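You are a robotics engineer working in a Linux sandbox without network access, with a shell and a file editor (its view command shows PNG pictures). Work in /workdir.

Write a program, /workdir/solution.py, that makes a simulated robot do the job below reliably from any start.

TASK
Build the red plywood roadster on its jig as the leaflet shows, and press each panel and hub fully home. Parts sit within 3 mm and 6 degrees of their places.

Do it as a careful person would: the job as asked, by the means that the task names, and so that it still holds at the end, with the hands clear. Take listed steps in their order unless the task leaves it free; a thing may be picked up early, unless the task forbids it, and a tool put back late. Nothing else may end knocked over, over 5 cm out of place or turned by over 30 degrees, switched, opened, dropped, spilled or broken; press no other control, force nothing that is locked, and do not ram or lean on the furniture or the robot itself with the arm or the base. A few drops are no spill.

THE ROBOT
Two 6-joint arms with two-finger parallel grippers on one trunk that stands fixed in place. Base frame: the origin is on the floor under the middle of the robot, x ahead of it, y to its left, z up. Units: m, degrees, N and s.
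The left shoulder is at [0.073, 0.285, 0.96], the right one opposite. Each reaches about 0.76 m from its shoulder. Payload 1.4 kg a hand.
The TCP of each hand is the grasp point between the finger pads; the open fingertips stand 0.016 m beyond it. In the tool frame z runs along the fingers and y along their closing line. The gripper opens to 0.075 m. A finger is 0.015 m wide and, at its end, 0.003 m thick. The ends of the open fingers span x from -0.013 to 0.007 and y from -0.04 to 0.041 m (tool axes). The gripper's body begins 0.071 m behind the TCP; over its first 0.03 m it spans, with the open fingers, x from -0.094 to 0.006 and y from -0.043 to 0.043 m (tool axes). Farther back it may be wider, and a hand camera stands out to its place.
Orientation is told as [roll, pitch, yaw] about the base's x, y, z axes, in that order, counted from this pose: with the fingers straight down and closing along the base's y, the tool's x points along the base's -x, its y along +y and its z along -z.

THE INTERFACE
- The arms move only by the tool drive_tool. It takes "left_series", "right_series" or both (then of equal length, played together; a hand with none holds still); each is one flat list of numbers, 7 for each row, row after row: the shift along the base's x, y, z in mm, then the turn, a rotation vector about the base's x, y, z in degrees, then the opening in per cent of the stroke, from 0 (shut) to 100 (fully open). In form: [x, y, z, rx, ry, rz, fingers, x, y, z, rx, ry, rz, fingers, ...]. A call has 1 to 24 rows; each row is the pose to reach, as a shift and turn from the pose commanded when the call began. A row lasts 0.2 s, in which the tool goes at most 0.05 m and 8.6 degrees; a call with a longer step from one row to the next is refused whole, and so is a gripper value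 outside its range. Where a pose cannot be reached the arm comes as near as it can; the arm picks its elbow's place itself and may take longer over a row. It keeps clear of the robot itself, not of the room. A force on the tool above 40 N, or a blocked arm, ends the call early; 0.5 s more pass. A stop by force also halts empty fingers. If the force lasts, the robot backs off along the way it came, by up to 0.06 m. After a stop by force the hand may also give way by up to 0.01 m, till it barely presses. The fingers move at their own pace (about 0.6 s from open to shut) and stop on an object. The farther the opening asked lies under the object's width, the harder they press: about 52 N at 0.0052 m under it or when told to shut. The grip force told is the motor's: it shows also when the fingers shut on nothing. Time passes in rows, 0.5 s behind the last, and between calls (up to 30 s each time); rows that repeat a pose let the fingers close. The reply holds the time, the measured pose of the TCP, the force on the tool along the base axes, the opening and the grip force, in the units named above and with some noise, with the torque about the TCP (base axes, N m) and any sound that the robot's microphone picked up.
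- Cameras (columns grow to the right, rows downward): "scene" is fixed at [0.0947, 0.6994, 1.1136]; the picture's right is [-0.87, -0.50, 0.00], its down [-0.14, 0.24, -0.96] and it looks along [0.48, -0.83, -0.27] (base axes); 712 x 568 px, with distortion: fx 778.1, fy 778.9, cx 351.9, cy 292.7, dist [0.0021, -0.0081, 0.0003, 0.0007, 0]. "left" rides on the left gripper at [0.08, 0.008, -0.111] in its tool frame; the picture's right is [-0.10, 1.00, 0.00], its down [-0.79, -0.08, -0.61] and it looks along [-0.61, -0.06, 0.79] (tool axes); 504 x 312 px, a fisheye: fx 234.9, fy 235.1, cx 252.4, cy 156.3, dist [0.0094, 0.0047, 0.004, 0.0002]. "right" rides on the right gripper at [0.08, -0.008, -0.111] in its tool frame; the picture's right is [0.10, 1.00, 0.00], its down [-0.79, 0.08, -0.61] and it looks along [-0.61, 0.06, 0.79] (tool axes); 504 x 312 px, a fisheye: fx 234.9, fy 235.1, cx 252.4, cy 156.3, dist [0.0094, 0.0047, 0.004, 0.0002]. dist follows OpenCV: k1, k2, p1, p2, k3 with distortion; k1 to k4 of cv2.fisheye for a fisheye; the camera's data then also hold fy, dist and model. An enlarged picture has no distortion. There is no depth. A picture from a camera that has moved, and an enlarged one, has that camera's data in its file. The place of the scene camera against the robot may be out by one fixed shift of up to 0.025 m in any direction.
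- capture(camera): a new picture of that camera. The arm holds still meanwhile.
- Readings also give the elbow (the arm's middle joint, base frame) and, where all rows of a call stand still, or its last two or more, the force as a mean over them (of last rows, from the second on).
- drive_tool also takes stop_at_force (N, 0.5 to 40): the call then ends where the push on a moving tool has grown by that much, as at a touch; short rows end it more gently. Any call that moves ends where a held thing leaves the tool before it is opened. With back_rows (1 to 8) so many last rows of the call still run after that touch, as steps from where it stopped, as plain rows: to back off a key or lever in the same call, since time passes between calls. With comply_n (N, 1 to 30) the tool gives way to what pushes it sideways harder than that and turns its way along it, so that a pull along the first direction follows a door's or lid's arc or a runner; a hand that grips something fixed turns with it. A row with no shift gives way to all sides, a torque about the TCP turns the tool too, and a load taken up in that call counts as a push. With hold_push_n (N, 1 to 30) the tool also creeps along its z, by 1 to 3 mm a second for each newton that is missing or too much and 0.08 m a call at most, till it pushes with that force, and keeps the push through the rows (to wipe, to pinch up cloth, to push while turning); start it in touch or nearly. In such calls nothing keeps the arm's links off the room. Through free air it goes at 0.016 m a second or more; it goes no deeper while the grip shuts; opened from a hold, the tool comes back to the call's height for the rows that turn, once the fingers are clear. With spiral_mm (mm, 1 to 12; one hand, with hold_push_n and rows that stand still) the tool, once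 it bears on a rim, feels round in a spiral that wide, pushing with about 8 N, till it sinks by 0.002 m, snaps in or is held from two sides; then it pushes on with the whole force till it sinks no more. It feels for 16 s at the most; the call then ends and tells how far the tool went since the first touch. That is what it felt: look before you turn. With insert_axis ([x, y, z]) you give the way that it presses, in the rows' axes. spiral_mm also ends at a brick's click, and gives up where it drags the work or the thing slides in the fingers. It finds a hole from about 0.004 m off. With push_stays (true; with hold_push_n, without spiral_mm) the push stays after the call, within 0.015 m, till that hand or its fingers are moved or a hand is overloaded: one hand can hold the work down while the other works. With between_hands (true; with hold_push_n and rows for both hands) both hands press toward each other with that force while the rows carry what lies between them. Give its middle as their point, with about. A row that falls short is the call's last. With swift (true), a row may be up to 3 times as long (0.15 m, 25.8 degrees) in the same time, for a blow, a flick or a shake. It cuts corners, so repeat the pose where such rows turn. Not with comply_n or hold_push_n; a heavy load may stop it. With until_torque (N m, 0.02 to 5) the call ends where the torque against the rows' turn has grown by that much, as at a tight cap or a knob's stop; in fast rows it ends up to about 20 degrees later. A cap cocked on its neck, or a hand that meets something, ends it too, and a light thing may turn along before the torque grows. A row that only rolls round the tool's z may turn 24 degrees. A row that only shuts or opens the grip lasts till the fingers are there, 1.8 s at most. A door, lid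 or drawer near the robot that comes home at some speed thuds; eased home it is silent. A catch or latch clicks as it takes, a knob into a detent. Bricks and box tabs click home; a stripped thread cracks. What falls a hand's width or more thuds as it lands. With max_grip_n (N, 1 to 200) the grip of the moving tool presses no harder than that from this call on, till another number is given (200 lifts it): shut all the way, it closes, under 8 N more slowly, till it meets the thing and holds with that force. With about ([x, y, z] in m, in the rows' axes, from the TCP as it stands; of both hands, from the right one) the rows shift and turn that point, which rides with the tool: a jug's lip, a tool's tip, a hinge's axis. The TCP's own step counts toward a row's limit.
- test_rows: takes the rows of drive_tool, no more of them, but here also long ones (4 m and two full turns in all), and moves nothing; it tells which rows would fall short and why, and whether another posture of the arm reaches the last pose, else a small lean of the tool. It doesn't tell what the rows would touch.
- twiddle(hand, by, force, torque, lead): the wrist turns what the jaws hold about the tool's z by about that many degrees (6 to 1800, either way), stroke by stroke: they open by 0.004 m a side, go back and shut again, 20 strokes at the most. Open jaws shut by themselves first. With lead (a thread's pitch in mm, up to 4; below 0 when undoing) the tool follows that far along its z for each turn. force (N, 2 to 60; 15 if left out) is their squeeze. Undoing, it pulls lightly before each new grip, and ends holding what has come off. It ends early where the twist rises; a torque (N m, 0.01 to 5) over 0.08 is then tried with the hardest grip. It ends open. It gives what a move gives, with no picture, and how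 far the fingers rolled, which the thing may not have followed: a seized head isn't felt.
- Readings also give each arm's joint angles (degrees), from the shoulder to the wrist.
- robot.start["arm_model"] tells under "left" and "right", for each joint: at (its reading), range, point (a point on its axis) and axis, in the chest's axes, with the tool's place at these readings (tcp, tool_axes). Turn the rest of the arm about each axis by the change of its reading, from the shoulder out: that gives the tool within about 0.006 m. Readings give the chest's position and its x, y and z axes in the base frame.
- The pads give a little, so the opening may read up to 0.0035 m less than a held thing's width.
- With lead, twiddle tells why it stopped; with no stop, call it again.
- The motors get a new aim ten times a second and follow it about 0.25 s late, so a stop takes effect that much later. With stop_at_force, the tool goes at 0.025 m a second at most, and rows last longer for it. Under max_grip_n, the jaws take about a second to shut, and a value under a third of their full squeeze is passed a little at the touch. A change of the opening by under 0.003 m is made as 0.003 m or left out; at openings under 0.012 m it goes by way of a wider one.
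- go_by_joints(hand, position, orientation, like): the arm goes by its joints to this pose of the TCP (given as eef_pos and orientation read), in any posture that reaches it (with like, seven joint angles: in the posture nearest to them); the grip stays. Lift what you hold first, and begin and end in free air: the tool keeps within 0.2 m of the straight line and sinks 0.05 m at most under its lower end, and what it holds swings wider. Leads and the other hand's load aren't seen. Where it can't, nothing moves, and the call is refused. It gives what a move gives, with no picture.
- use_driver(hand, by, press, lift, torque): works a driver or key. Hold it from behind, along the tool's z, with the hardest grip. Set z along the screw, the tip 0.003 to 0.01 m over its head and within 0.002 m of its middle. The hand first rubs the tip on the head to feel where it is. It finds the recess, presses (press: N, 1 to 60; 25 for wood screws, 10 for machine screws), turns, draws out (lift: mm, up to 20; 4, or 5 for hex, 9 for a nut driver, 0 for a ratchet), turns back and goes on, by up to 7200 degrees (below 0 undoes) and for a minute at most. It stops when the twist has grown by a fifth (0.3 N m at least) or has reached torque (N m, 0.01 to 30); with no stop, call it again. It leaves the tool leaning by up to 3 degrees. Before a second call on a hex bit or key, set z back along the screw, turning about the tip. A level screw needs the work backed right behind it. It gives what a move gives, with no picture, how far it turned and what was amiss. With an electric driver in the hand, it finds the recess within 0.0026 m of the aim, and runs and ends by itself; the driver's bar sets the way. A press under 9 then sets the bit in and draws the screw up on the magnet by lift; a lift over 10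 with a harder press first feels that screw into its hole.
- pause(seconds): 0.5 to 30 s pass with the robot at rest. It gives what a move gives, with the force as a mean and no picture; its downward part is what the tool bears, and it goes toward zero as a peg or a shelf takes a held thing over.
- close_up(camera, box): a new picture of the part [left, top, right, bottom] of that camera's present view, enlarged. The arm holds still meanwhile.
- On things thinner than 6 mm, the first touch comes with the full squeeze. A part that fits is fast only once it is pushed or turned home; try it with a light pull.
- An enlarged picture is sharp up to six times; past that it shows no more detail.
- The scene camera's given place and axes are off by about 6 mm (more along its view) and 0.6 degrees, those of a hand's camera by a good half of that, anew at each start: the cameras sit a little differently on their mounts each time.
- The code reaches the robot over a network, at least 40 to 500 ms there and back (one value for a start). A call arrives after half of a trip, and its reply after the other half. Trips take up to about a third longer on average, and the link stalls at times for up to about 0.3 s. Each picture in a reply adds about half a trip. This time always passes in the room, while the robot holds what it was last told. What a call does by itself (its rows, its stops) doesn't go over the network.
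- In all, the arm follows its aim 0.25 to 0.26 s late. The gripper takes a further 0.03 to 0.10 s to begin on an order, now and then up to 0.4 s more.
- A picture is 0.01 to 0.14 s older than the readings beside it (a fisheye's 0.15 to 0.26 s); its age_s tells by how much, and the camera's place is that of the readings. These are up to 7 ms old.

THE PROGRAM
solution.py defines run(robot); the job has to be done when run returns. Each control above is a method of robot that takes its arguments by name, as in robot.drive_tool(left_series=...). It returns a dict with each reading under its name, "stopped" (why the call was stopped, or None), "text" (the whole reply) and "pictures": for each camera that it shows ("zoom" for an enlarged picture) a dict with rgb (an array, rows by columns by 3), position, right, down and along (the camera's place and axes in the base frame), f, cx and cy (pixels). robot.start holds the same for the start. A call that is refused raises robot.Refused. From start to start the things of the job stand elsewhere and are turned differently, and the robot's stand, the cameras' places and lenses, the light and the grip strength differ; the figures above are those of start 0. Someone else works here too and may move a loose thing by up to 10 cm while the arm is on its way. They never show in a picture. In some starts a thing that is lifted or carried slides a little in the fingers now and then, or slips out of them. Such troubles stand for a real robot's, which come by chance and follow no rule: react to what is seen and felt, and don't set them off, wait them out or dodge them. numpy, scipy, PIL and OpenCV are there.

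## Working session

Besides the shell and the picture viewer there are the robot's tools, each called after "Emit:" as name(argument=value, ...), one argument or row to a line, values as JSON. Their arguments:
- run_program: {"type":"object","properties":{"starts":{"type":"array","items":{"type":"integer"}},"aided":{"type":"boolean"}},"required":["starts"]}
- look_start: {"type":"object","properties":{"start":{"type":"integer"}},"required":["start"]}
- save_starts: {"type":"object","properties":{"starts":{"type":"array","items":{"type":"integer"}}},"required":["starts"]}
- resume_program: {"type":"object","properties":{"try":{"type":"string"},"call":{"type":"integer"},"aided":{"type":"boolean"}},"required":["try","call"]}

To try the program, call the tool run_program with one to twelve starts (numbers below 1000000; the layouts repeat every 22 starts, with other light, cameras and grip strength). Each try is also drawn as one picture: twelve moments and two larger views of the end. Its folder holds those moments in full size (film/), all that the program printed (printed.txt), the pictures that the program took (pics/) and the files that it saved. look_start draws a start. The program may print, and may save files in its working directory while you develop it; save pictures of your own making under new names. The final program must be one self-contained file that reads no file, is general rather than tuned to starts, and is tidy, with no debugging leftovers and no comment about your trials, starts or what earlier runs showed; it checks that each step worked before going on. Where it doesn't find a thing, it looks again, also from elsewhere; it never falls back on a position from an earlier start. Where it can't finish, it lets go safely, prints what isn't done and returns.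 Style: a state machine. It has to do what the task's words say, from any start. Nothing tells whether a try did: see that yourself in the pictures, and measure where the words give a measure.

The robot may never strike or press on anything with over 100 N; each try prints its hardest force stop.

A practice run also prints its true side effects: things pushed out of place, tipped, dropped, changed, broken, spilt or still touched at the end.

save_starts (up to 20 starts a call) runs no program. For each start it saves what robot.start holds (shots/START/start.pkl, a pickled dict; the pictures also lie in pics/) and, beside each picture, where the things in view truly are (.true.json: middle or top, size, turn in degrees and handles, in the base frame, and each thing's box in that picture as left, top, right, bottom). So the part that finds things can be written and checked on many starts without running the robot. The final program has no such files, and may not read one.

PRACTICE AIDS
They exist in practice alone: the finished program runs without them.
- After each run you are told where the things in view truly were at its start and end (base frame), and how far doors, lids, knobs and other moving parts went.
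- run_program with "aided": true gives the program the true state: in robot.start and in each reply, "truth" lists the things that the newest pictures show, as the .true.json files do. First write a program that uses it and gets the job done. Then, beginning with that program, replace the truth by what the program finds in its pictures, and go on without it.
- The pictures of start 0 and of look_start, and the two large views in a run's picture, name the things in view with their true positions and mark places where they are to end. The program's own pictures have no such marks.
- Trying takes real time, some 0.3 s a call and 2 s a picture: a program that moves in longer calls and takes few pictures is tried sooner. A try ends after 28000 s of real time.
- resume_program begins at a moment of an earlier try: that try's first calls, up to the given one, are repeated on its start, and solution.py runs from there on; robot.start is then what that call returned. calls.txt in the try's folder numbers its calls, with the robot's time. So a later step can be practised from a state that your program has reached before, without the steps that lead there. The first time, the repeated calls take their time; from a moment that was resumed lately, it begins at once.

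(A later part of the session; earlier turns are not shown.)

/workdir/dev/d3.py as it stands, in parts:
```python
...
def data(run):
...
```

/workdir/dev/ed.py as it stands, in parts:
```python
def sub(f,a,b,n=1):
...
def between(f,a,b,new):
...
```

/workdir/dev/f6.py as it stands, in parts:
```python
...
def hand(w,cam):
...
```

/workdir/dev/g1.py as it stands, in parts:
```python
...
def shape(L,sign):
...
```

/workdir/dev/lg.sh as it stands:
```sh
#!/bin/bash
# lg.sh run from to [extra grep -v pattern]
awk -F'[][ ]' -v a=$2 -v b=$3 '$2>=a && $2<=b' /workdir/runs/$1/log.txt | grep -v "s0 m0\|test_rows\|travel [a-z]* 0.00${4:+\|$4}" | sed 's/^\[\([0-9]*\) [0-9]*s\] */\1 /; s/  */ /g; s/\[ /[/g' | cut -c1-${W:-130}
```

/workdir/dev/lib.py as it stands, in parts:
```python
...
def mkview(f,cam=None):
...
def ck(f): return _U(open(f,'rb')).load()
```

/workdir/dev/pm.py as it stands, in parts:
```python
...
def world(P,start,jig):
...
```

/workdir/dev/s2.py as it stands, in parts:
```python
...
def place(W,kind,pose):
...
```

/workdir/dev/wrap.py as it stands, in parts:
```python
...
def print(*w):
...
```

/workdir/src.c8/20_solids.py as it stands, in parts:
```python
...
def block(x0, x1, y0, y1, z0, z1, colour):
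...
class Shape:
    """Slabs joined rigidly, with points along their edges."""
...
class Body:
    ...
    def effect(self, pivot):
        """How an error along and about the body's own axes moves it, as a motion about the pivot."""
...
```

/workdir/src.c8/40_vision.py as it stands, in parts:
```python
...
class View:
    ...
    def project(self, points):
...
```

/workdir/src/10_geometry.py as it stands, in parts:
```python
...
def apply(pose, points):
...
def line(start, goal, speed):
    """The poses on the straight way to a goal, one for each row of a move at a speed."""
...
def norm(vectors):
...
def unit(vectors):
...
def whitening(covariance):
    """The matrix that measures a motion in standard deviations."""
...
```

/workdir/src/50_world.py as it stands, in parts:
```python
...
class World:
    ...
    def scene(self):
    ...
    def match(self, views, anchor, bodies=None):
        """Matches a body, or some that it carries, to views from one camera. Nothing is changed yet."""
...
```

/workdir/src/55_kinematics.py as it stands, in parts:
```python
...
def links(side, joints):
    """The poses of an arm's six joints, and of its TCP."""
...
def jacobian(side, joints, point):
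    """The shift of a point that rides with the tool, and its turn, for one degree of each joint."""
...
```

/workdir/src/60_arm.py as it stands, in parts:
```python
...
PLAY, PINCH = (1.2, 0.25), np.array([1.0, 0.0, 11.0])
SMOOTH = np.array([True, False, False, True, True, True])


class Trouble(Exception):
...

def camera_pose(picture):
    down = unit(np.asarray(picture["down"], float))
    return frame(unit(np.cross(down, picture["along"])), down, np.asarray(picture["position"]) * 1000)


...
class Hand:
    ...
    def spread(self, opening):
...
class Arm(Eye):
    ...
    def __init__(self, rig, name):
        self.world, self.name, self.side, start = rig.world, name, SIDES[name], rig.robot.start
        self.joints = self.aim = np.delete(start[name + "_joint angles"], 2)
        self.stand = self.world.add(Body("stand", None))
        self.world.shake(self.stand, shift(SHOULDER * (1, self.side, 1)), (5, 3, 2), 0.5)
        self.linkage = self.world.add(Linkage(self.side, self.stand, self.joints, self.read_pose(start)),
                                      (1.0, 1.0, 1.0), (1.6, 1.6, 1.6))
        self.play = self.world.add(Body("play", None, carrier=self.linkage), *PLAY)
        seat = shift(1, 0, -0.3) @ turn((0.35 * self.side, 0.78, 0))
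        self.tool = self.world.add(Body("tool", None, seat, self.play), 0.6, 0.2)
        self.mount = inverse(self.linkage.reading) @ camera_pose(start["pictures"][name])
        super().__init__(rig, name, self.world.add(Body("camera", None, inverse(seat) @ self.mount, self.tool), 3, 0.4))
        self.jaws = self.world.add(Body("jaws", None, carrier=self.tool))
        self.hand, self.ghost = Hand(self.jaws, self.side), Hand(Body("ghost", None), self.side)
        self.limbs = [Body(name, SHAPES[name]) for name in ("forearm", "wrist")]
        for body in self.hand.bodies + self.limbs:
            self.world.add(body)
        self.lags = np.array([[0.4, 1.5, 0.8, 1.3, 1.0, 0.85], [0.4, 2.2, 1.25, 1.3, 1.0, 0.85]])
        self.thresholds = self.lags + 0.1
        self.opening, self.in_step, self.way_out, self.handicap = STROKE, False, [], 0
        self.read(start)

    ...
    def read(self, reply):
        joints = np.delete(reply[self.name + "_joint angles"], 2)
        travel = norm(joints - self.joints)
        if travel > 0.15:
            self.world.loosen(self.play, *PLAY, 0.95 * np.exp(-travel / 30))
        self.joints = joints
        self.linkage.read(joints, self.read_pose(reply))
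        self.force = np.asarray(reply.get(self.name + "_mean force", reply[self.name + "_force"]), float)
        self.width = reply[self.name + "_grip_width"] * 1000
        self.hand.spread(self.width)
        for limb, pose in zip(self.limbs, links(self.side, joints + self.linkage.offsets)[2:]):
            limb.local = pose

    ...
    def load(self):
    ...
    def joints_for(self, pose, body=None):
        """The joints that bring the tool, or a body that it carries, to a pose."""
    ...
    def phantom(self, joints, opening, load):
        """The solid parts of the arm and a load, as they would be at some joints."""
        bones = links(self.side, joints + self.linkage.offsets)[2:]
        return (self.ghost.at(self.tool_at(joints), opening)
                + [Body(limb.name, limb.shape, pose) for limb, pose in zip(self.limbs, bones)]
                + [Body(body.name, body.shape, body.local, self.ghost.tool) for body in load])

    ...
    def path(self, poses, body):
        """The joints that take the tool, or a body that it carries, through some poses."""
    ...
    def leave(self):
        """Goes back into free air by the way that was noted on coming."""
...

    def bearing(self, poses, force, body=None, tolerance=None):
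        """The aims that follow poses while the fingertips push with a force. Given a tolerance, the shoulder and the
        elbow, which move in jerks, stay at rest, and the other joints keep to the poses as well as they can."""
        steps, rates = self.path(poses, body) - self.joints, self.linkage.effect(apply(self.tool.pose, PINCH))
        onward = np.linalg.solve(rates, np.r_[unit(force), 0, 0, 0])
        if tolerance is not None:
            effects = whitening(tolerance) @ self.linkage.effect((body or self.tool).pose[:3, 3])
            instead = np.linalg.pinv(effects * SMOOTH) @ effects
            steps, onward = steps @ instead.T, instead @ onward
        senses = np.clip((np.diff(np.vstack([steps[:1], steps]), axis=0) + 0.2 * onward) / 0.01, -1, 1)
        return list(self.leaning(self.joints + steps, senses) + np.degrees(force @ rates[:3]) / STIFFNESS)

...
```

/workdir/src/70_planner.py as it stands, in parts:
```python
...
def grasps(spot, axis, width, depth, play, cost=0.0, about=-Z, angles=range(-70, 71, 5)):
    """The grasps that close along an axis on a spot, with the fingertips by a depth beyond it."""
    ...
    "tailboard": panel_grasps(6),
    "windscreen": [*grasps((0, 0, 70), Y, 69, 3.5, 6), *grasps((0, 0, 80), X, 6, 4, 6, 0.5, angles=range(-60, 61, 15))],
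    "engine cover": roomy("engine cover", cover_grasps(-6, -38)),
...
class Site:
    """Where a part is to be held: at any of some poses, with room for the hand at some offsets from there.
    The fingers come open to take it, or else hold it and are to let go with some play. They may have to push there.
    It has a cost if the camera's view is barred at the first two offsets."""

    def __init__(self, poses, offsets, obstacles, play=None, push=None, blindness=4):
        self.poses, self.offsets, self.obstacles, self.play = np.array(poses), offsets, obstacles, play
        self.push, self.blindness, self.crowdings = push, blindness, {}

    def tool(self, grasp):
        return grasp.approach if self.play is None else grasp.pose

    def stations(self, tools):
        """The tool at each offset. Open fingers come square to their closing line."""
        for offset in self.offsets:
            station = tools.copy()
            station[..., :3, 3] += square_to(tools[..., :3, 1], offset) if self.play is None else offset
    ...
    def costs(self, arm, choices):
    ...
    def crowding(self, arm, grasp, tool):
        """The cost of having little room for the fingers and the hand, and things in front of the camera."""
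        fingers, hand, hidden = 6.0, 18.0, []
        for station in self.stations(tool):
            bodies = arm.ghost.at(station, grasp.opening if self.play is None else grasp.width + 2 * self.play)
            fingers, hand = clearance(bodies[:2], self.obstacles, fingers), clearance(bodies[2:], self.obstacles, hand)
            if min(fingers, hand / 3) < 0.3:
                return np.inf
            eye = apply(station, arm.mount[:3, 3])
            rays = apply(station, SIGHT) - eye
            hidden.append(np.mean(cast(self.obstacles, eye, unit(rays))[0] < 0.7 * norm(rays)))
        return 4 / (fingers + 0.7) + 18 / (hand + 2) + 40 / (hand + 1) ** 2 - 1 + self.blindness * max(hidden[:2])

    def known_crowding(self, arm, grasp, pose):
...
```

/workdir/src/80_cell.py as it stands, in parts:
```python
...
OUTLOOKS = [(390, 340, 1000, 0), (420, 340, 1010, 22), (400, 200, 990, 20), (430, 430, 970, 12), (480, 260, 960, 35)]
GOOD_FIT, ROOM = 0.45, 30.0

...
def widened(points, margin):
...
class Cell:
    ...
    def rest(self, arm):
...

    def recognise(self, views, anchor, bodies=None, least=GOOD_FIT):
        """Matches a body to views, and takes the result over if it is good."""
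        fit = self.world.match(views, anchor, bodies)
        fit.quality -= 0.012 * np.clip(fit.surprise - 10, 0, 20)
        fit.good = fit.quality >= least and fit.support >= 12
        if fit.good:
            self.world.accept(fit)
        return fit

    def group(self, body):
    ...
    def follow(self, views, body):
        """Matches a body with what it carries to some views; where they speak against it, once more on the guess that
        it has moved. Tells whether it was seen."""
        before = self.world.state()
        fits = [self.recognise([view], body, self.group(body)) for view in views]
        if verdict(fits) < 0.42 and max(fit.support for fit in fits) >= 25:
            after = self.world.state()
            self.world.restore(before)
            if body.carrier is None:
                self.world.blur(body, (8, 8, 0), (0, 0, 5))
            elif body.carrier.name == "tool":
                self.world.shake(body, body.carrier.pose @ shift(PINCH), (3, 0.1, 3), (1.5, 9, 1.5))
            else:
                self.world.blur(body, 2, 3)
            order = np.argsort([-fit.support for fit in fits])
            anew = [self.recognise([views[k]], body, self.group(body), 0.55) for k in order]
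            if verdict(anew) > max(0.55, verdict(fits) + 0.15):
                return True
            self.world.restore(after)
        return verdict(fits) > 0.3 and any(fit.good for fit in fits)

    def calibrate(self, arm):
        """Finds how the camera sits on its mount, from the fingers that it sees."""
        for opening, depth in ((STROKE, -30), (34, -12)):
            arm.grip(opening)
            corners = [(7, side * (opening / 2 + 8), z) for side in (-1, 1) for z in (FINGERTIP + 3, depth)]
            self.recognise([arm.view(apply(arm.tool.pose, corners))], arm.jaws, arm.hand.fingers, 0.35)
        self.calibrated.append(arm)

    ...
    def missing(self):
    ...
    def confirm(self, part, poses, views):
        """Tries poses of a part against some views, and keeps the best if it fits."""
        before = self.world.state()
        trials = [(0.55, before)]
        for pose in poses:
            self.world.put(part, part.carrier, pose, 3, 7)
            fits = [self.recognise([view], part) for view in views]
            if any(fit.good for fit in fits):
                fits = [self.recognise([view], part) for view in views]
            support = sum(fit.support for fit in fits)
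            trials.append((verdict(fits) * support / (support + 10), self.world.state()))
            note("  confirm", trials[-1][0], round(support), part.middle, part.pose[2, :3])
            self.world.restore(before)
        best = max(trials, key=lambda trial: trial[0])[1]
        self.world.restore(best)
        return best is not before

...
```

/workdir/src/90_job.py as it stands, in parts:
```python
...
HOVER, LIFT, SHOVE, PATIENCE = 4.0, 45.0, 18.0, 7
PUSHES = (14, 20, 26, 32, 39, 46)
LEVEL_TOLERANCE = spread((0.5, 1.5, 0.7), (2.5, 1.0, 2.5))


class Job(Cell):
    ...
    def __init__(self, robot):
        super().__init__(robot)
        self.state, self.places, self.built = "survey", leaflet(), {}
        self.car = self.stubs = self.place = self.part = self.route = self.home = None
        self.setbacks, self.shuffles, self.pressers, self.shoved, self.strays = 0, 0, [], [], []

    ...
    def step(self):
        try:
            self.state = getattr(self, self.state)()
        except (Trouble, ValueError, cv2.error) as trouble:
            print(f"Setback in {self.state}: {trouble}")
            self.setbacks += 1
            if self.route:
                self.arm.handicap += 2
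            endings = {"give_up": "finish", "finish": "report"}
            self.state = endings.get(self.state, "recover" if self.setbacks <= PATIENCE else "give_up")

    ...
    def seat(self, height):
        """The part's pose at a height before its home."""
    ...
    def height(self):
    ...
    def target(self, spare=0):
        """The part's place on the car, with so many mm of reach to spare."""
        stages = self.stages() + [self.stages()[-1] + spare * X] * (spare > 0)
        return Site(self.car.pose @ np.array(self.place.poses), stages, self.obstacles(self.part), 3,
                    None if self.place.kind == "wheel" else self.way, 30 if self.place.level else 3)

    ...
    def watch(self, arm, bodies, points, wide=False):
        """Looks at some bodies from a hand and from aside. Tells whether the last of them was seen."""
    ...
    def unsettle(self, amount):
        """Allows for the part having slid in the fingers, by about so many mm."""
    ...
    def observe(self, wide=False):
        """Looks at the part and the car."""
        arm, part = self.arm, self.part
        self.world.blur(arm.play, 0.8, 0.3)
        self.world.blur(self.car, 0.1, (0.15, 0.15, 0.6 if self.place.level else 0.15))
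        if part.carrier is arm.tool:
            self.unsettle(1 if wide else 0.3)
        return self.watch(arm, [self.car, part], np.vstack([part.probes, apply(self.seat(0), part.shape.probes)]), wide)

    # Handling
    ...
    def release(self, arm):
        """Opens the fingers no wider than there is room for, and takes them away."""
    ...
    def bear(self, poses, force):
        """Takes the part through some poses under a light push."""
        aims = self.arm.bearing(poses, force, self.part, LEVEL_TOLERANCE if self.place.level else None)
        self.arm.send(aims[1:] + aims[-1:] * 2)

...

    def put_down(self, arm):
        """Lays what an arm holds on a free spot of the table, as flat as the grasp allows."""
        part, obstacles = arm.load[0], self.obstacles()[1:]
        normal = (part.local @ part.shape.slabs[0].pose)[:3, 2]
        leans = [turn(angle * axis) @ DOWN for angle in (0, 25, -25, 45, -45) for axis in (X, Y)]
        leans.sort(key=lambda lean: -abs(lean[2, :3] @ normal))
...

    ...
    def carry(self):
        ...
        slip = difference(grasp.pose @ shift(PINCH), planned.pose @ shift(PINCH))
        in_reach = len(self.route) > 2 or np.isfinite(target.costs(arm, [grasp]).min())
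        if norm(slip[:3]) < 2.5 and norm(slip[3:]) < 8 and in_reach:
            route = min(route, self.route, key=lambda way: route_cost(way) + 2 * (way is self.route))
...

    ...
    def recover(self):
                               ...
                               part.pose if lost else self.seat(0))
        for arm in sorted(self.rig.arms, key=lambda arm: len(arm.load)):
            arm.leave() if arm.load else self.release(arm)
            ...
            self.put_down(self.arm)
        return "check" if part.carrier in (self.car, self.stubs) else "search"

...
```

View /tmp/m.png

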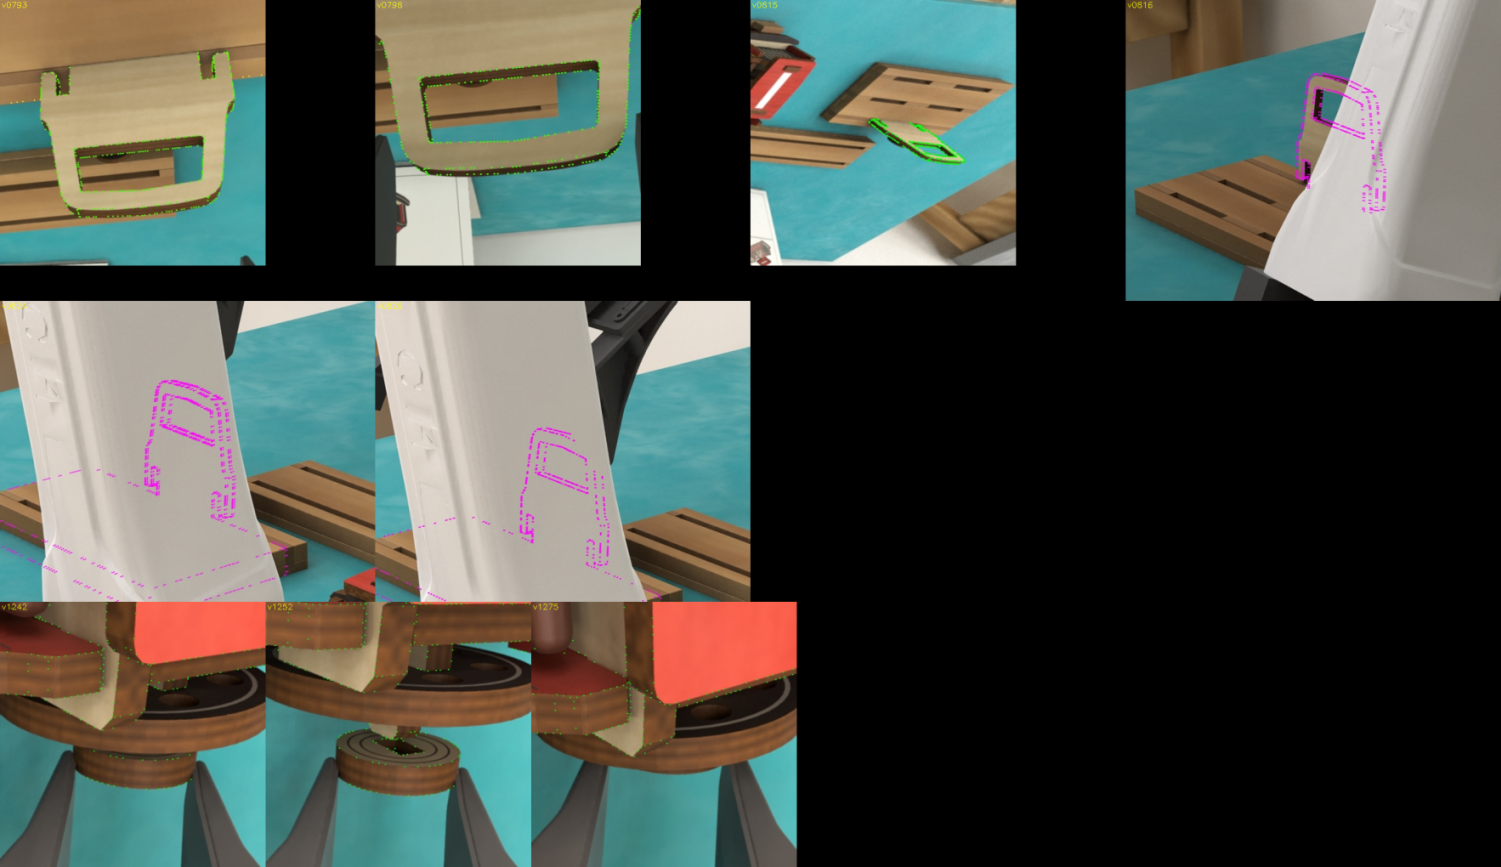

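```bash
cd /workdir; W=150 dev/lg.sh 041_start80 1234 1340 "see\|servo" | head -40; sed -n 76,140p src/30_models.py; sed -n '/^def ck/,/^$/p' dev/lib.py
```

```text
1242 STATE search front left hub t=1745
1255 confirm 0.45 226 [405.87 478.13 744.66] [-0. 1. -0.02]
1266 spot [404.13 477.2 746.51] 55
1266 confirm 0.43 225 [404.69 478.05 743.31] [0.01 1. 0.02]
1266 confirm 0.45 214 [404.46 478.01 743.44] [0. 1. 0.02]
1266 confirm 0.41 187 [404.8 477.96 743.29] [-0.01 1. 0.03]
1266 confirm 0.21 199 [404.75 476.75 747.4 ] [-0.34 0.92 0.18]
1266 confirm 0.22 194 [403.75 476.87 746.94] [-0.35 0.94 -0.02]
1266 confirm 0.48 201 [404.8 478.06 743.22] [-0.01 1. -0.02]
1266 confirm 0.23 195 [403.7 476.68 747.63] [0.07 0.91 0.41]
1266 confirm 0.21 200 [403.51 476.55 747.79] [-0.13 0.92 0.38]
1266 confirm 0.21 201 [403.72 476.71 747.61] [-0.29 0.92 0.25]
1266 confirm 0.14 214 [403.61 476.86 748.51] [-0.38 0.92 0.09]
1266 confirm 0.22 207 [403.42 476.34 747.87] [-0.4 0.9 -0.16]
1266 confirm 0.15 178 [403.56 476.87 747.16] [-0.4 0.87 -0.28]
1268 spot [435.56 363.83 753.93] 55
1268 confirm 0.18 136 [434.21 361.35 773.28] [-0.85 0.47 0.26]
1268 confirm 0.19 138 [434.21 361.35 773.28] [-0.86 0.47 -0.2 ]
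1268 confirm 0.19 142 [434.21 361.35 773.28] [-0.65 0.47 -0.6 ]
1268 confirm 0.21 138 [434.21 361.35 773.28] [-0.26 0.47 -0.85]
1268 confirm 0.17 147 [434.21 361.35 773.28] [0.2 0.47 -0.86]
1268 confirm 0.13 134 [434.21 361.35 773.28] [0.6 0.47 -0.65]
1268 confirm 0.12 149 [431.39 358.51 773.99] [-0.63 -0.56 0.54]
1268 confirm 0.18 142 [431.39 358.51 773.99] [-0.82 -0.56 0.15]
1268 confirm 0.18 146 [431.39 358.51 773.99] [-0.78 -0.56 -0.28]
1268 confirm 0.12 154 [431.39 358.51 773.99] [-0.54 -0.56 -0.63]
1268 confirm 0.07 200 [431.39 358.51 773.99] [-0.15 -0.56 -0.82]
1268 confirm 0.18 136 [431.39 358.51 773.99] [0.28 -0.56 -0.78]
1271 spot [613.53 391.61 753.73] 9
1271 confirm 0.56 18 [618.49 388.6 749.63] [0.44 0.77 0.47]
1271 confirm 0.53 18 [619.39 390.19 750.41] [0.18 0.85 0.5 ]
1271 confirm 0.55 18 [619.39 390.19 750.41] [-0.1 0.85 0.52]
1271 confirm 0.55 19 [619.39 390.19 750.41] [-0.35 0.85 0.41]
1271 confirm 0.52 16 [619.39 390.19 750.41] [-0.5 0.85 0.18]
1271 confirm 0.57 19 [618.09 388.41 749.33] [-0.66 0.73 -0.19]
1271 confirm 0.37 10 [638.9 375.92 741.26] [-0.19 0.97 -0.16]
1271 confirm 0.36 10 [638.9 375.92 741.26] [-0.08 0.97 -0.23]
1271 confirm 0.27 17 [638.9 375.92 741.26] [0.05 0.97 -0.24]
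1271 confirm 0.28 21 [638.9 375.92 741.26] [0.16 0.97 -0.19]
1271 confirm 0.33 9 [638.9 375.92 741.26] [0.23 0.97 -0.08]
SHAPES = {
    "chassis": chassis_shape(),
    "side": side_shape(),
    "wall": cross_shape(15, holes=[circle(0, 22, 8)]),
    "radiator": cross_shape(10, face=BLACK, prints=lamps(5.3, YELLOW) + [
        (rectangle(u - 0.85, u + 0.85, 6, 38), METAL) for u in range(-18, 19, 6)]),
    "tailboard": cross_shape(6, face=RED, prints=lamps(4, ORANGE) + [(rectangle(-16, 16, 14, 26), WHITE)]),
    "windscreen": windscreen_shape(),
    "engine cover": Shape(Slab(lengthwise([(22.3, -44.5), (24.3, -42.5), (28, -10.5), (28, 42.5), (26, 44.5)]),
                               [mortise(-33.5, 10), mortise(33.5, 15)], [(rectangle(-27.5, 27.5, -5, 5), WHITE)],
                               face=RED)),
    "rear deck": Shape(Slab(lengthwise([(26, -40), (28, -38), (28, 16), (18, 38), (0, 40)]),
                            [mortise(-30, 15), mortise(27, 6)],
                            [(circle(-2, 0, 17, 32), BLACK), (circle(-2, 0, 9), RED)], face=RED)),
    "wheel": wheel_shape(),
    "hub": Shape(Slab(circle(0, 0, 13, 32), [rectangle(-3.2, 3.2, -5.2, 5.2)], pose=ALONG)),
    "side rack": Shape(block(-35, 35, -130, 130, 0, 18, BEECH)),
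    "panel rack": Shape(block(-52, 52, -105, 105, 0, 17.7, BEECH)),
    "wheel rack": Shape(block(-56, 56, -110, 110, 0, 15.7, BEECH)),
    "cover stand": Shape(block(-32, 32, -19, 19, 0, STAND_HEIGHT, BEECH)),
    "deck stand": Shape(block(-32, 32, -19, 19, 0, STAND_HEIGHT, BEECH)),
    "jig": jig_shape(),
    "table": Shape(block(150, 1100, -800, 800, TABLE_HEIGHT - 30, TABLE_HEIGHT, TABLE)),
}


def pocket(kind, x, y, z, yaw=0):
    return kind, shift(x, y, POCKET_HEIGHT + z) @ turn(yaw * Z)


POCKETS = {
    "jig": [("chassis", shift(0, 0, FLOOR_HEIGHT))],
    "cover stand": [("engine cover", shift(0, 0, STAND_HEIGHT + 3))],
    "deck stand": [("rear deck", shift(0, 0, STAND_HEIGHT + 3))],
    "side rack": [pocket("side", x, 7, 0, -90) for x in (-21, 21)],
    "panel rack": [pocket("radiator", -38, 50, 5), pocket("tailboard", -38, -50, 5), pocket("wall", 0, 50, 5),
                   pocket("wall", 0, -50, 5), pocket("windscreen", 39, 0, 5)],
    "wheel rack": [pocket("wheel", x, y, 28, 90) for x in (0, 42) for y in (-45, 45)]
                  + [pocket("hub", -42, y, 13, 90) for y in (-90, -30, 30, 90)],
}
LYING, STANDING = ((0.5, 0.5, 0.05), (0.1, 0.1, 0.5)), (0.4, 0.8)
CAR_PLAY = ((0.6, 0.6, 0.05), (0.1, 0.1, 1.2))


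def finger_shape(sign):
    levels = [(-4, 5.5, 0, 1.7, 16), (-7, 7, 0, 1.75, 14.5), (-28, 8.1, 0, 6.4, -13.9), (-37, 8.3, 0.8, 10.5, -24),
              (-57, 8.6, 1.7, 15.4, -36), (-94, 9, 3, 22.7, -54), (-94, 9, 3, 22.7, -62)]
    back = [(-11, -9, 1.9, 2.3, 10), (-48, -37, 3.5, 9, -24), (-90, -80, 4, 16, -45)]
    pieces = []
    for rectangles, sharp in ((levels, True), (back, False)):
        rectangles = [(x0, x1, sign * y0, sign * y1, z) for x0, x1, y0, y1, z in rectangles]
        pieces += [Taper(first, second, HAND, sharp) for first, second in zip(rectangles, rectangles[1:])]
    return Shape(*pieces)


SHAPES.update({
    "finger": finger_shape(1),
    "thumb": finger_shape(-1),
    "palm": Shape(block(-94, 9, -44, 44, -101, -61, HAND), block(-74, -14, -30, 30, -200, -101, HAND)),
    "forearm": Shape(block(-40, 275, -42, 42, 15, 100, HAND)),
    "wrist": Shape(block(-35, 110, -45, 45, -40, 75, HAND)),
    "mount": Shape(block(-14, 80, -8, 8, -126, -114, HAND),
                   Slab(rectangle(-11.5, 11.5, -11.5, 11.5), thickness=23, face=HAND, rim=HAND, sharp=False,
                        pose=shift(87, 0, -120) @ turn(-37.6 * Y))),
})
def ck(f): return _U(open(f,'rb')).load()
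```

```bash
cd /workdir/dev; cat > q2.py <<'E'
from lib import *
import glob,re
ims=[]
for run,n in (('041_start84',816),('041_start80',1271),('041_start78',35),('041_start66',10**9)):
    R='/workdir/runs/'+run
    cks=sorted(glob.glob(R+'/ck*.pkl'))
    print(sorted(os.listdir(R+'/pics'))[:6], len(os.listdir(R+'/pics')))
    break
R='/workdir/runs/041_start80'
fs=sorted(glob.glob(R+'/pics/*scene.png'));print(fs)
D=pickle.load(open(R+'/data.pkl','rb'))
j=ck(R+'/ck1271.pkl')[1]
def draw(f,j,qs):
    v=mkview(f,j.rig.overseer.camera);im=v.raw[:,:,::-1].copy()
    for a,q in zip(j.rig.arms,qs):
        P=links(a.side,q+a.linkage.offsets)
        for pose,box,col in ((P[1],(-32,32,-36,36,-35,295),(0,255,255)),(P[2],(-40,275,-42,42,15,100),(0,255,0)),(P[0],(-45,60,-45,45,-110,35),(255,0,255))):
            c=np.array(list(itertools.product(box[:2],box[2:4],box[4:])),float);px=v.project(apply(pose,c))
            for i in range(8):
                for k in (1,2,4):
                    if i&k==0: cv2.line(im,tuple(px[i].astype(int).tolist()),tuple(px[i|k].astype(int).tolist()),col,1,cv2.LINE_AA)
    return im
for f in fs[:1]+fs[1:3]:
    n=int(os.path.basename(f).split('_')[0]);print(f,n)
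    if n==0:
        jj=ck(R+'/ck0000.pkl')[1];qs=[a.joints for a in jj.rig.arms]
    else: qs=[a.joints for a in j.rig.arms]
    ims.append(draw(f,j,qs))
cv2.imwrite('/tmp/m.png',np.hstack(ims[:2]))
E
python3 q2.py
```

```text
['000_left.json', '000_left.png', '000_right.json', '000_right.png', '000_scene.json', '000_scene.png'] 1034
['/workdir/runs/041_start80/pics/000_scene.png', '/workdir/runs/041_start80/pics/1332_scene.png', '/workdir/runs/041_start80/pics/1361_scene.png', '/workdir/runs/041_start80/pics/1379_scene.png', '/workdir/runs/041_start80/pics/1400_scene.png', '/workdir/runs/041_start80/pics/1425_scene.png', '/workdir/runs/041_start80/pics/1445_scene.png', '/workdir/runs/041_start80/pics/1466_scene.png', '/workdir/runs/041_start80/pics/1485_scene.png', '/workdir/runs/041_start80/pics/1505_scene.png']
/workdir/runs/041_start80/pics/000_scene.png 0
/workdir/runs/041_start80/pics/1332_scene.png 1332
/workdir/runs/041_start80/pics/1361_scene.png 1361
```

View /tmp/m.png

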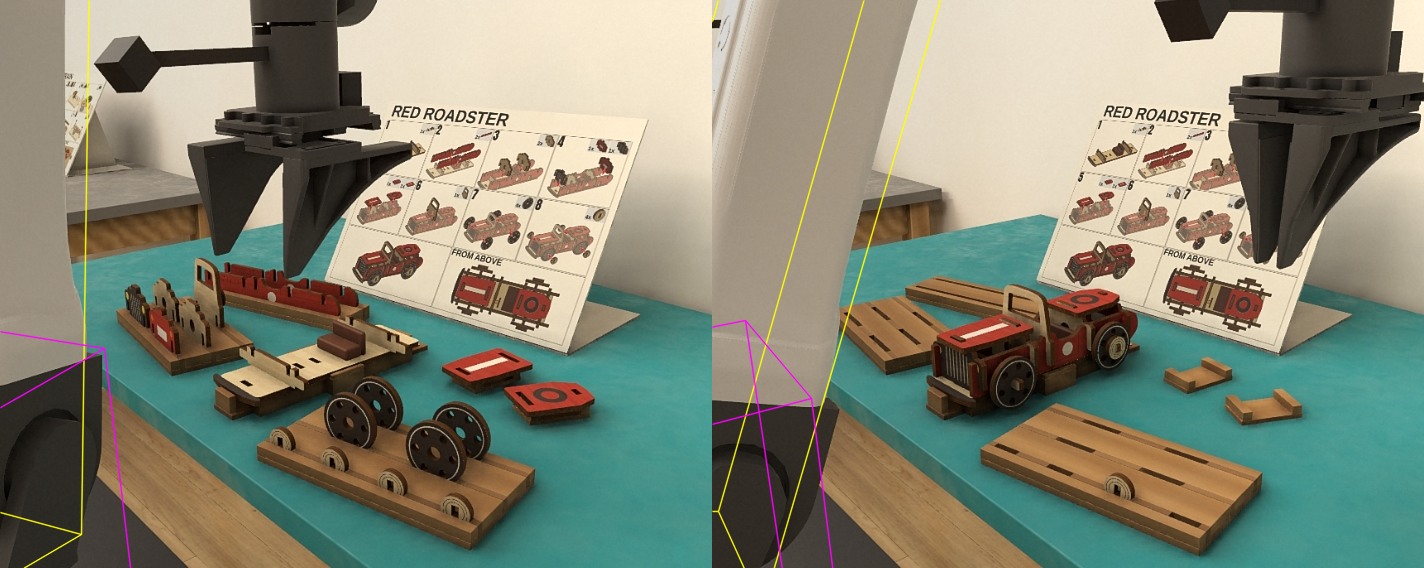

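```bash
cd /workdir/dev; cat ed.py; cat > _e.py <<'E'
from ed import *
sub(30,'''    "forearm": Shape(''','''    "upper arm": Shape(block(-34, 34, -37, 37, -35, 295, HAND)),
    "forearm": Shape(''')
sub(60,'for name in ("forearm", "wrist")]','for name in ("upper arm", "forearm", "wrist")]')
sub(60,'links(self.side, joints + self.linkage.offsets)[2:]):','links(self.side, joints + self.linkage.offsets)[1:]):')
sub(60,'bones = links(self.side, joints + self.linkage.offsets)[2:]','bones = links(self.side, joints + self.linkage.offsets)[1:]')
sub(60,'''SMOOTH = np.array([True, False, False, True, True, True])
''','''SMOOTH = np.array([True, False, False, True, True, True])
LEVEL_SCALE = whitening(spread((0.5, 1.5, 0.7), (2.5, 1.0, 2.5)))
''')
sub(60,'''def camera_pose(''','''def jerkiness(rates, way):
    """The share of a level move that is left to the shoulder and the elbow, which move in jerks."""
    effects, move = LEVEL_SCALE @ rates[:, SMOOTH], unit(LEVEL_SCALE @ np.r_[way, 0, 0, 0])
    return 1 - move @ effects @ np.linalg.pinv(effects) @ move


def camera_pose(''')
between(60,'    def bearing(','        senses = np.clip((np.diff(np.vstack([steps','''    def bearing(self, poses, force, body=None, smooth=False):
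        """The aims that follow poses while the fingertips push with a force. To be smooth, the shoulder and the elbow
        stay at rest, and the other joints keep to the poses as well as they can."""
        steps, rates = self.path(poses, body) - self.joints, self.linkage.effect(apply(self.tool.pose, PINCH))
        onward = np.linalg.solve(rates, np.r_[unit(force), 0, 0, 0])
        if smooth and jerkiness(rates, unit(force)) < 0.3:
            effects = LEVEL_SCALE @ self.linkage.effect((body or self.tool).pose[:3, 3])
            instead = np.linalg.pinv(effects * SMOOTH) @ effects
            steps, onward = steps @ instead.T, instead @ onward
''')
sub(90,'''LEVEL_TOLERANCE = spread((0.5, 1.5, 0.7), (2.5, 1.0, 2.5))
''','')
sub(90,'self.part, LEVEL_TOLERANCE if self.place.level else None)','self.part, self.place.level)')
E
python3 _e.py; grep -n "def whitening" -A4 ../src/*.py; grep -n "def spread" -A5 ../src/*.py; sed -n '/def bearing/,/def relax/p' ../src/60_arm.py; sed -n '/^def clearance/,/^$/p' ../src/20_solids.py
```

```text
def sub(f,a,b,n=1):
    f='/workdir/src/'+[x for x in __import__('os').listdir('/workdir/src') if x.startswith(str(f))][0] if isinstance(f,int) else f
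    s=open(f).read(); assert a in s,(f,a); open(f,'w').write(s.replace(a,b,n))
def between(f,a,b,new):
    f='/workdir/src/'+[x for x in __import__('os').listdir('/workdir/src') if x.startswith(str(f))][0] if isinstance(f,int) else f
    s=open(f).read(); i=s.index(a); j=s.index(b,i+1) if b else len(s); open(f,'w').write(s[:i]+new+s[j:])
../src/10_geometry.py:93:def whitening(covariance):
../src/10_geometry.py-94-    """The matrix that measures a motion in standard deviations."""
../src/10_geometry.py-95-    return np.linalg.cholesky(np.linalg.inv(covariance)).T
../src/10_geometry.py-96-
../src/10_geometry.py-97-
../src/10_geometry.py:86:def spread(shifts, turns, axes=None):
../src/10_geometry.py-87-    """Covariance of a motion, from standard deviations along and about the axes of a pose."""
../src/10_geometry.py-88-    deviations = np.r_[np.ones(3) * shifts, np.ones(3) * turns]
../src/10_geometry.py-89-    basis = np.kron(np.eye(2), np.eye(3) if axes is None else axes[:3, :3])
../src/10_geometry.py-90-    return basis @ np.diag(deviations ** 2) @ basis.T
../src/10_geometry.py-91-
--
../src/60_arm.py:62:    def spread(self, opening):
../src/60_arm.py-63-        for finger, sign in zip(self.fingers, (1, -1)):
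../src/60_arm.py-64-            finger.local = shift(0, sign * opening / 2, 0)
../src/60_arm.py-65-
../src/60_arm.py-66-    def at(self, pose, opening):
../src/60_arm.py-67-        self.tool.pose = pose
    def bearing(self, poses, force, body=None, smooth=False):
        """The aims that follow poses while the fingertips push with a force. To be smooth, the shoulder and the elbow
        stay at rest, and the other joints keep to the poses as well as they can."""
        steps, rates = self.path(poses, body) - self.joints, self.linkage.effect(apply(self.tool.pose, PINCH))
        onward = np.linalg.solve(rates, np.r_[unit(force), 0, 0, 0])
        if smooth and jerkiness(rates, unit(force)) < 0.3:
            effects = LEVEL_SCALE @ self.linkage.effect((body or self.tool).pose[:3, 3])
            instead = np.linalg.pinv(effects * SMOOTH) @ effects
            steps, onward = steps @ instead.T, instead @ onward
        senses = np.clip((np.diff(np.vstack([steps[:1], steps]), axis=0) + 0.2 * onward) / 0.01, -1, 1)
        return list(self.leaning(self.joints + steps, senses) + np.degrees(force @ rates[:3]) / STIFFNESS)

    def relax(self):
def clearance(bodies, others, within=10.0):
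    """The least gap between two groups of bodies, up to a limit."""
    for other in others:
        near = [body for body in bodies
                if norm(body.middle - other.middle) < body.shape.radius + other.shape.radius + within]
        if near and within > 0:
            within = other.distance(np.vstack([body.probes for body in near]), within)
            within = min(body.distance(other.probes, within) for body in near) if other.name != "table" else within
    return within
```

```bash
cd /workdir/dev; cat > _e.py <<'E'
from ed import *
sub(60,'if smooth and jerkiness(rates, unit(force)) < 0.3:','if smooth:')
sub(90,'''        aims = self.arm.bearing(poses, force, self.part, self.place.level)
''','''        smooth = self.place.level and jerkiness(self.arm.linkage.effect(self.part.middle), self.way) < 0.3
        aims = self.arm.bearing(poses, force, self.part, smooth)
''')
# planner
sub(70,'''    It has a cost if the camera's view is barred at the first two offsets."""

    def __init__(self, poses, offsets, obstacles, play=None, push=None, blindness=4):
        self.poses, self.offsets, self.obstacles, self.play = np.array(poses), offsets, obstacles, play
        self.push, self.blindness, self.crowdings = push, blindness, {}
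''','''    It has a cost if the camera's view is barred at the first two offsets, or if a level part would go on in jerks."""

    def __init__(self, poses, offsets, obstacles, play=None, push=None, level=False):
        self.poses, self.offsets, self.obstacles, self.play = np.array(poses), offsets, obstacles, play
        self.push, self.level, self.crowdings = push, level, {}
''')
sub(70,'''        return 4 / (fingers + 0.7) + 18 / (hand + 2) + 40 / (hand + 1) ** 2 - 1 + self.blindness * max(hidden[:2])
''','''        cost = 4 / (fingers + 0.7) + 18 / (hand + 2) + 40 / (hand + 1) ** 2 - 1
        if not self.level:
            return cost + 3.5 * max(hidden[:2])
        rates = jacobian(arm.side, arm.joints_for(tool), apply(tool, PINCH))
        return cost + 30 * max(hidden[:2]) + 30 * jerkiness(rates, unit(self.offsets[1]))
''')
sub(70,'grasps((0, 0, 70), Y, 69, 3.5, 6)','grasps((0, 0, 70), Y, 69, 4.5, 6)')
sub(90,'30 if self.place.level else 3)','self.place.level)')
# acceptance
sub(80,'''    def recognise(self, views, anchor, bodies=None, least=GOOD_FIT):
        """Matches a body to views, and takes the result over if it is good."""
        fit = self.world.match(views, anchor, bodies)
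        fit.quality -= 0.012 * np.clip(fit.surprise - 10, 0, 20)
        fit.good = fit.quality >= least and fit.support >= 12
''','''    def recognise(self, views, anchor, bodies=None, least=0.33):
        """Matches a body to views, and takes the result over if it is good; the less expected, the better it has to be."""
        fit = self.world.match(views, anchor, bodies)
        fit.good = fit.quality >= least + 0.012 * min(fit.surprise, 30) and fit.support >= 12
        fit.quality -= 0.012 * np.clip(fit.surprise - 10, 0, 20)
''')
sub(80,'GOOD_FIT, ROOM = 0.45, 30.0','SURE_FIT, ROOM = 0.48, 30.0')
sub(80,'self.group(body), 0.55)','self.group(body), SURE_FIT)',9)
sub(80,'arm.hand.fingers, 0.35)','arm.hand.fingers, 0.28)')
sub(80,'trials = [(0.55, before)]','trials = [(0.5, before)]')
sub(80,'support / (support + 10)','support / (support + 20)')
sub(80,'''            fits = [self.recognise([view], part) for view in views]
            if any(fit.good for fit in fits):
                fits = [self.recognise([view], part) for view in views]
''','''            fits = [self.recognise([view], part, least=0.38) for view in views]
            if any(fit.good for fit in fits):
                fits = [self.recognise([view], part, least=0.38) for view in views]
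''')
# job
sub(90,'''            if self.route:
                self.arm.handicap += 2
''','''            self.stumble = self.state
            if self.route:
                self.arm.handicap += 7 if self.arm.load and not self.arm.empty else 2
''')
sub(90,'self.car = self.stubs = self.place = self.part = self.route = self.home = None','self.car = self.stubs = self.place = self.part = self.route = self.home = self.stumble = None')
sub(90,'''        return self.watch(arm, [self.car, part], np.vstack([part.probes, apply(self.seat(0), part.shape.probes)]), wide)
''','''        points = np.vstack([part.probes, apply(self.seat(0), part.shape.probes)])
        return self.watch(arm, [self.car, part], widened(points, max(26 - part.shape.radius, 0)), wide)
''')
sub(90,'''    def put_down(self, arm):''','''    def back_out(self):
        """Draws a wheel or a hub off its stub, and sees that it is off, lest the car be lifted with it."""
        for _ in range(3):
            if self.height() < self.place.entry + 2:
                self.arm.move(self.seat(self.place.entry + 2 * HOVER), self.part, 25)
                self.observe()
        self.arm.way_out = [LIFT * Z]

    def put_down(self, arm):''')
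sub(90,'''        in_reach = len(self.route) > 2 or np.isfinite(target.costs(arm, [grasp]).min())
        if norm(slip[:3]) < 2.5 and norm(slip[3:]) < 8 and in_reach:''','''        in_reach = len(self.route) > 2 or np.isfinite(target.costs(arm, [grasp]).min())
        if norm(slip[:3]) < 2.5 and norm(slip[3:]) < 8 and in_reach and len(self.route) > 1:''')
between(90,'''        for arm in sorted(self.rig.arms, key=lambda arm: len(arm.load)):''','''        return "check" if part.carrier in''','''        if self.stumble in ("insert", "press", "let_go") and self.place.level and self.arm.load:
            self.back_out()
        for arm in sorted(self.rig.arms, key=lambda arm: len(arm.load)):
            arm.leave() if arm.load else self.release(arm)
        if self.car is None or part is None or self.missing():
            return "survey"
        if part.carrier.name == "tool":
            if self.stumble == "carry":
                self.rest(self.arm)
            if self.stumble != "carry" or self.setbacks % 3:
                self.unsettle(2)
                self.route = self.route[:1]
                return "carry"
            self.put_down(self.arm)
''')
E
python3 _e.py; sed -n '/    def recover/,/    def search/p' ../src/90_job.py; grep -n "GOOD_FIT\|blindness" ../src/*.py *.py | head
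```

```text
    def recover(self):
        """Gets the hands clear after a setback, and goes on from where the part is now."""
        part, lost = self.part, False
        for arm in self.rig.arms:
            if arm.load and (arm.empty or self.rig.snapped):
                lost = not self.rig.snapped
                self.world.put(part, self.world.table if lost else self.stubs if self.place.level else self.car,
                               part.pose if lost else self.seat(0))
        if self.stumble in ("insert", "press", "let_go") and self.place.level and self.arm.load:
            self.back_out()
        for arm in sorted(self.rig.arms, key=lambda arm: len(arm.load)):
            arm.leave() if arm.load else self.release(arm)
        if self.car is None or part is None or self.missing():
            return "survey"
        if part.carrier.name == "tool":
            if self.stumble == "carry":
                self.rest(self.arm)
            if self.stumble != "carry" or self.setbacks % 3:
                self.unsettle(2)
                self.route = self.route[:1]
                return "carry"
            self.put_down(self.arm)
        return "check" if part.carrier in (self.car, self.stubs) else "search"

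    def search(self):
_e.py:10:    def __init__(self, poses, offsets, obstacles, play=None, push=None, blindness=4):
_e.py:12:        self.push, self.blindness, self.crowdings = push, blindness, {}
_e.py:19:sub(70,'''        return 4 / (fingers + 0.7) + 18 / (hand + 2) + 40 / (hand + 1) ** 2 - 1 + self.blindness * max(hidden[:2])
_e.py:29:sub(80,'''    def recognise(self, views, anchor, bodies=None, least=GOOD_FIT):
_e.py:40:sub(80,'GOOD_FIT, ROOM = 0.45, 30.0','SURE_FIT, ROOM = 0.48, 30.0')
e104.py:7:    def __init__(self, poses, offsets, obstacles, play=None, push=None, blindness=4):
e104.py:9:        self.push, self.blindness, self.crowdings = push, blindness, {}
e104.py:23:        return 4 / (fingers + 0.7) + 18 / (hand + 2) - 0.9 + self.blindness * max(hidden[:2])
```

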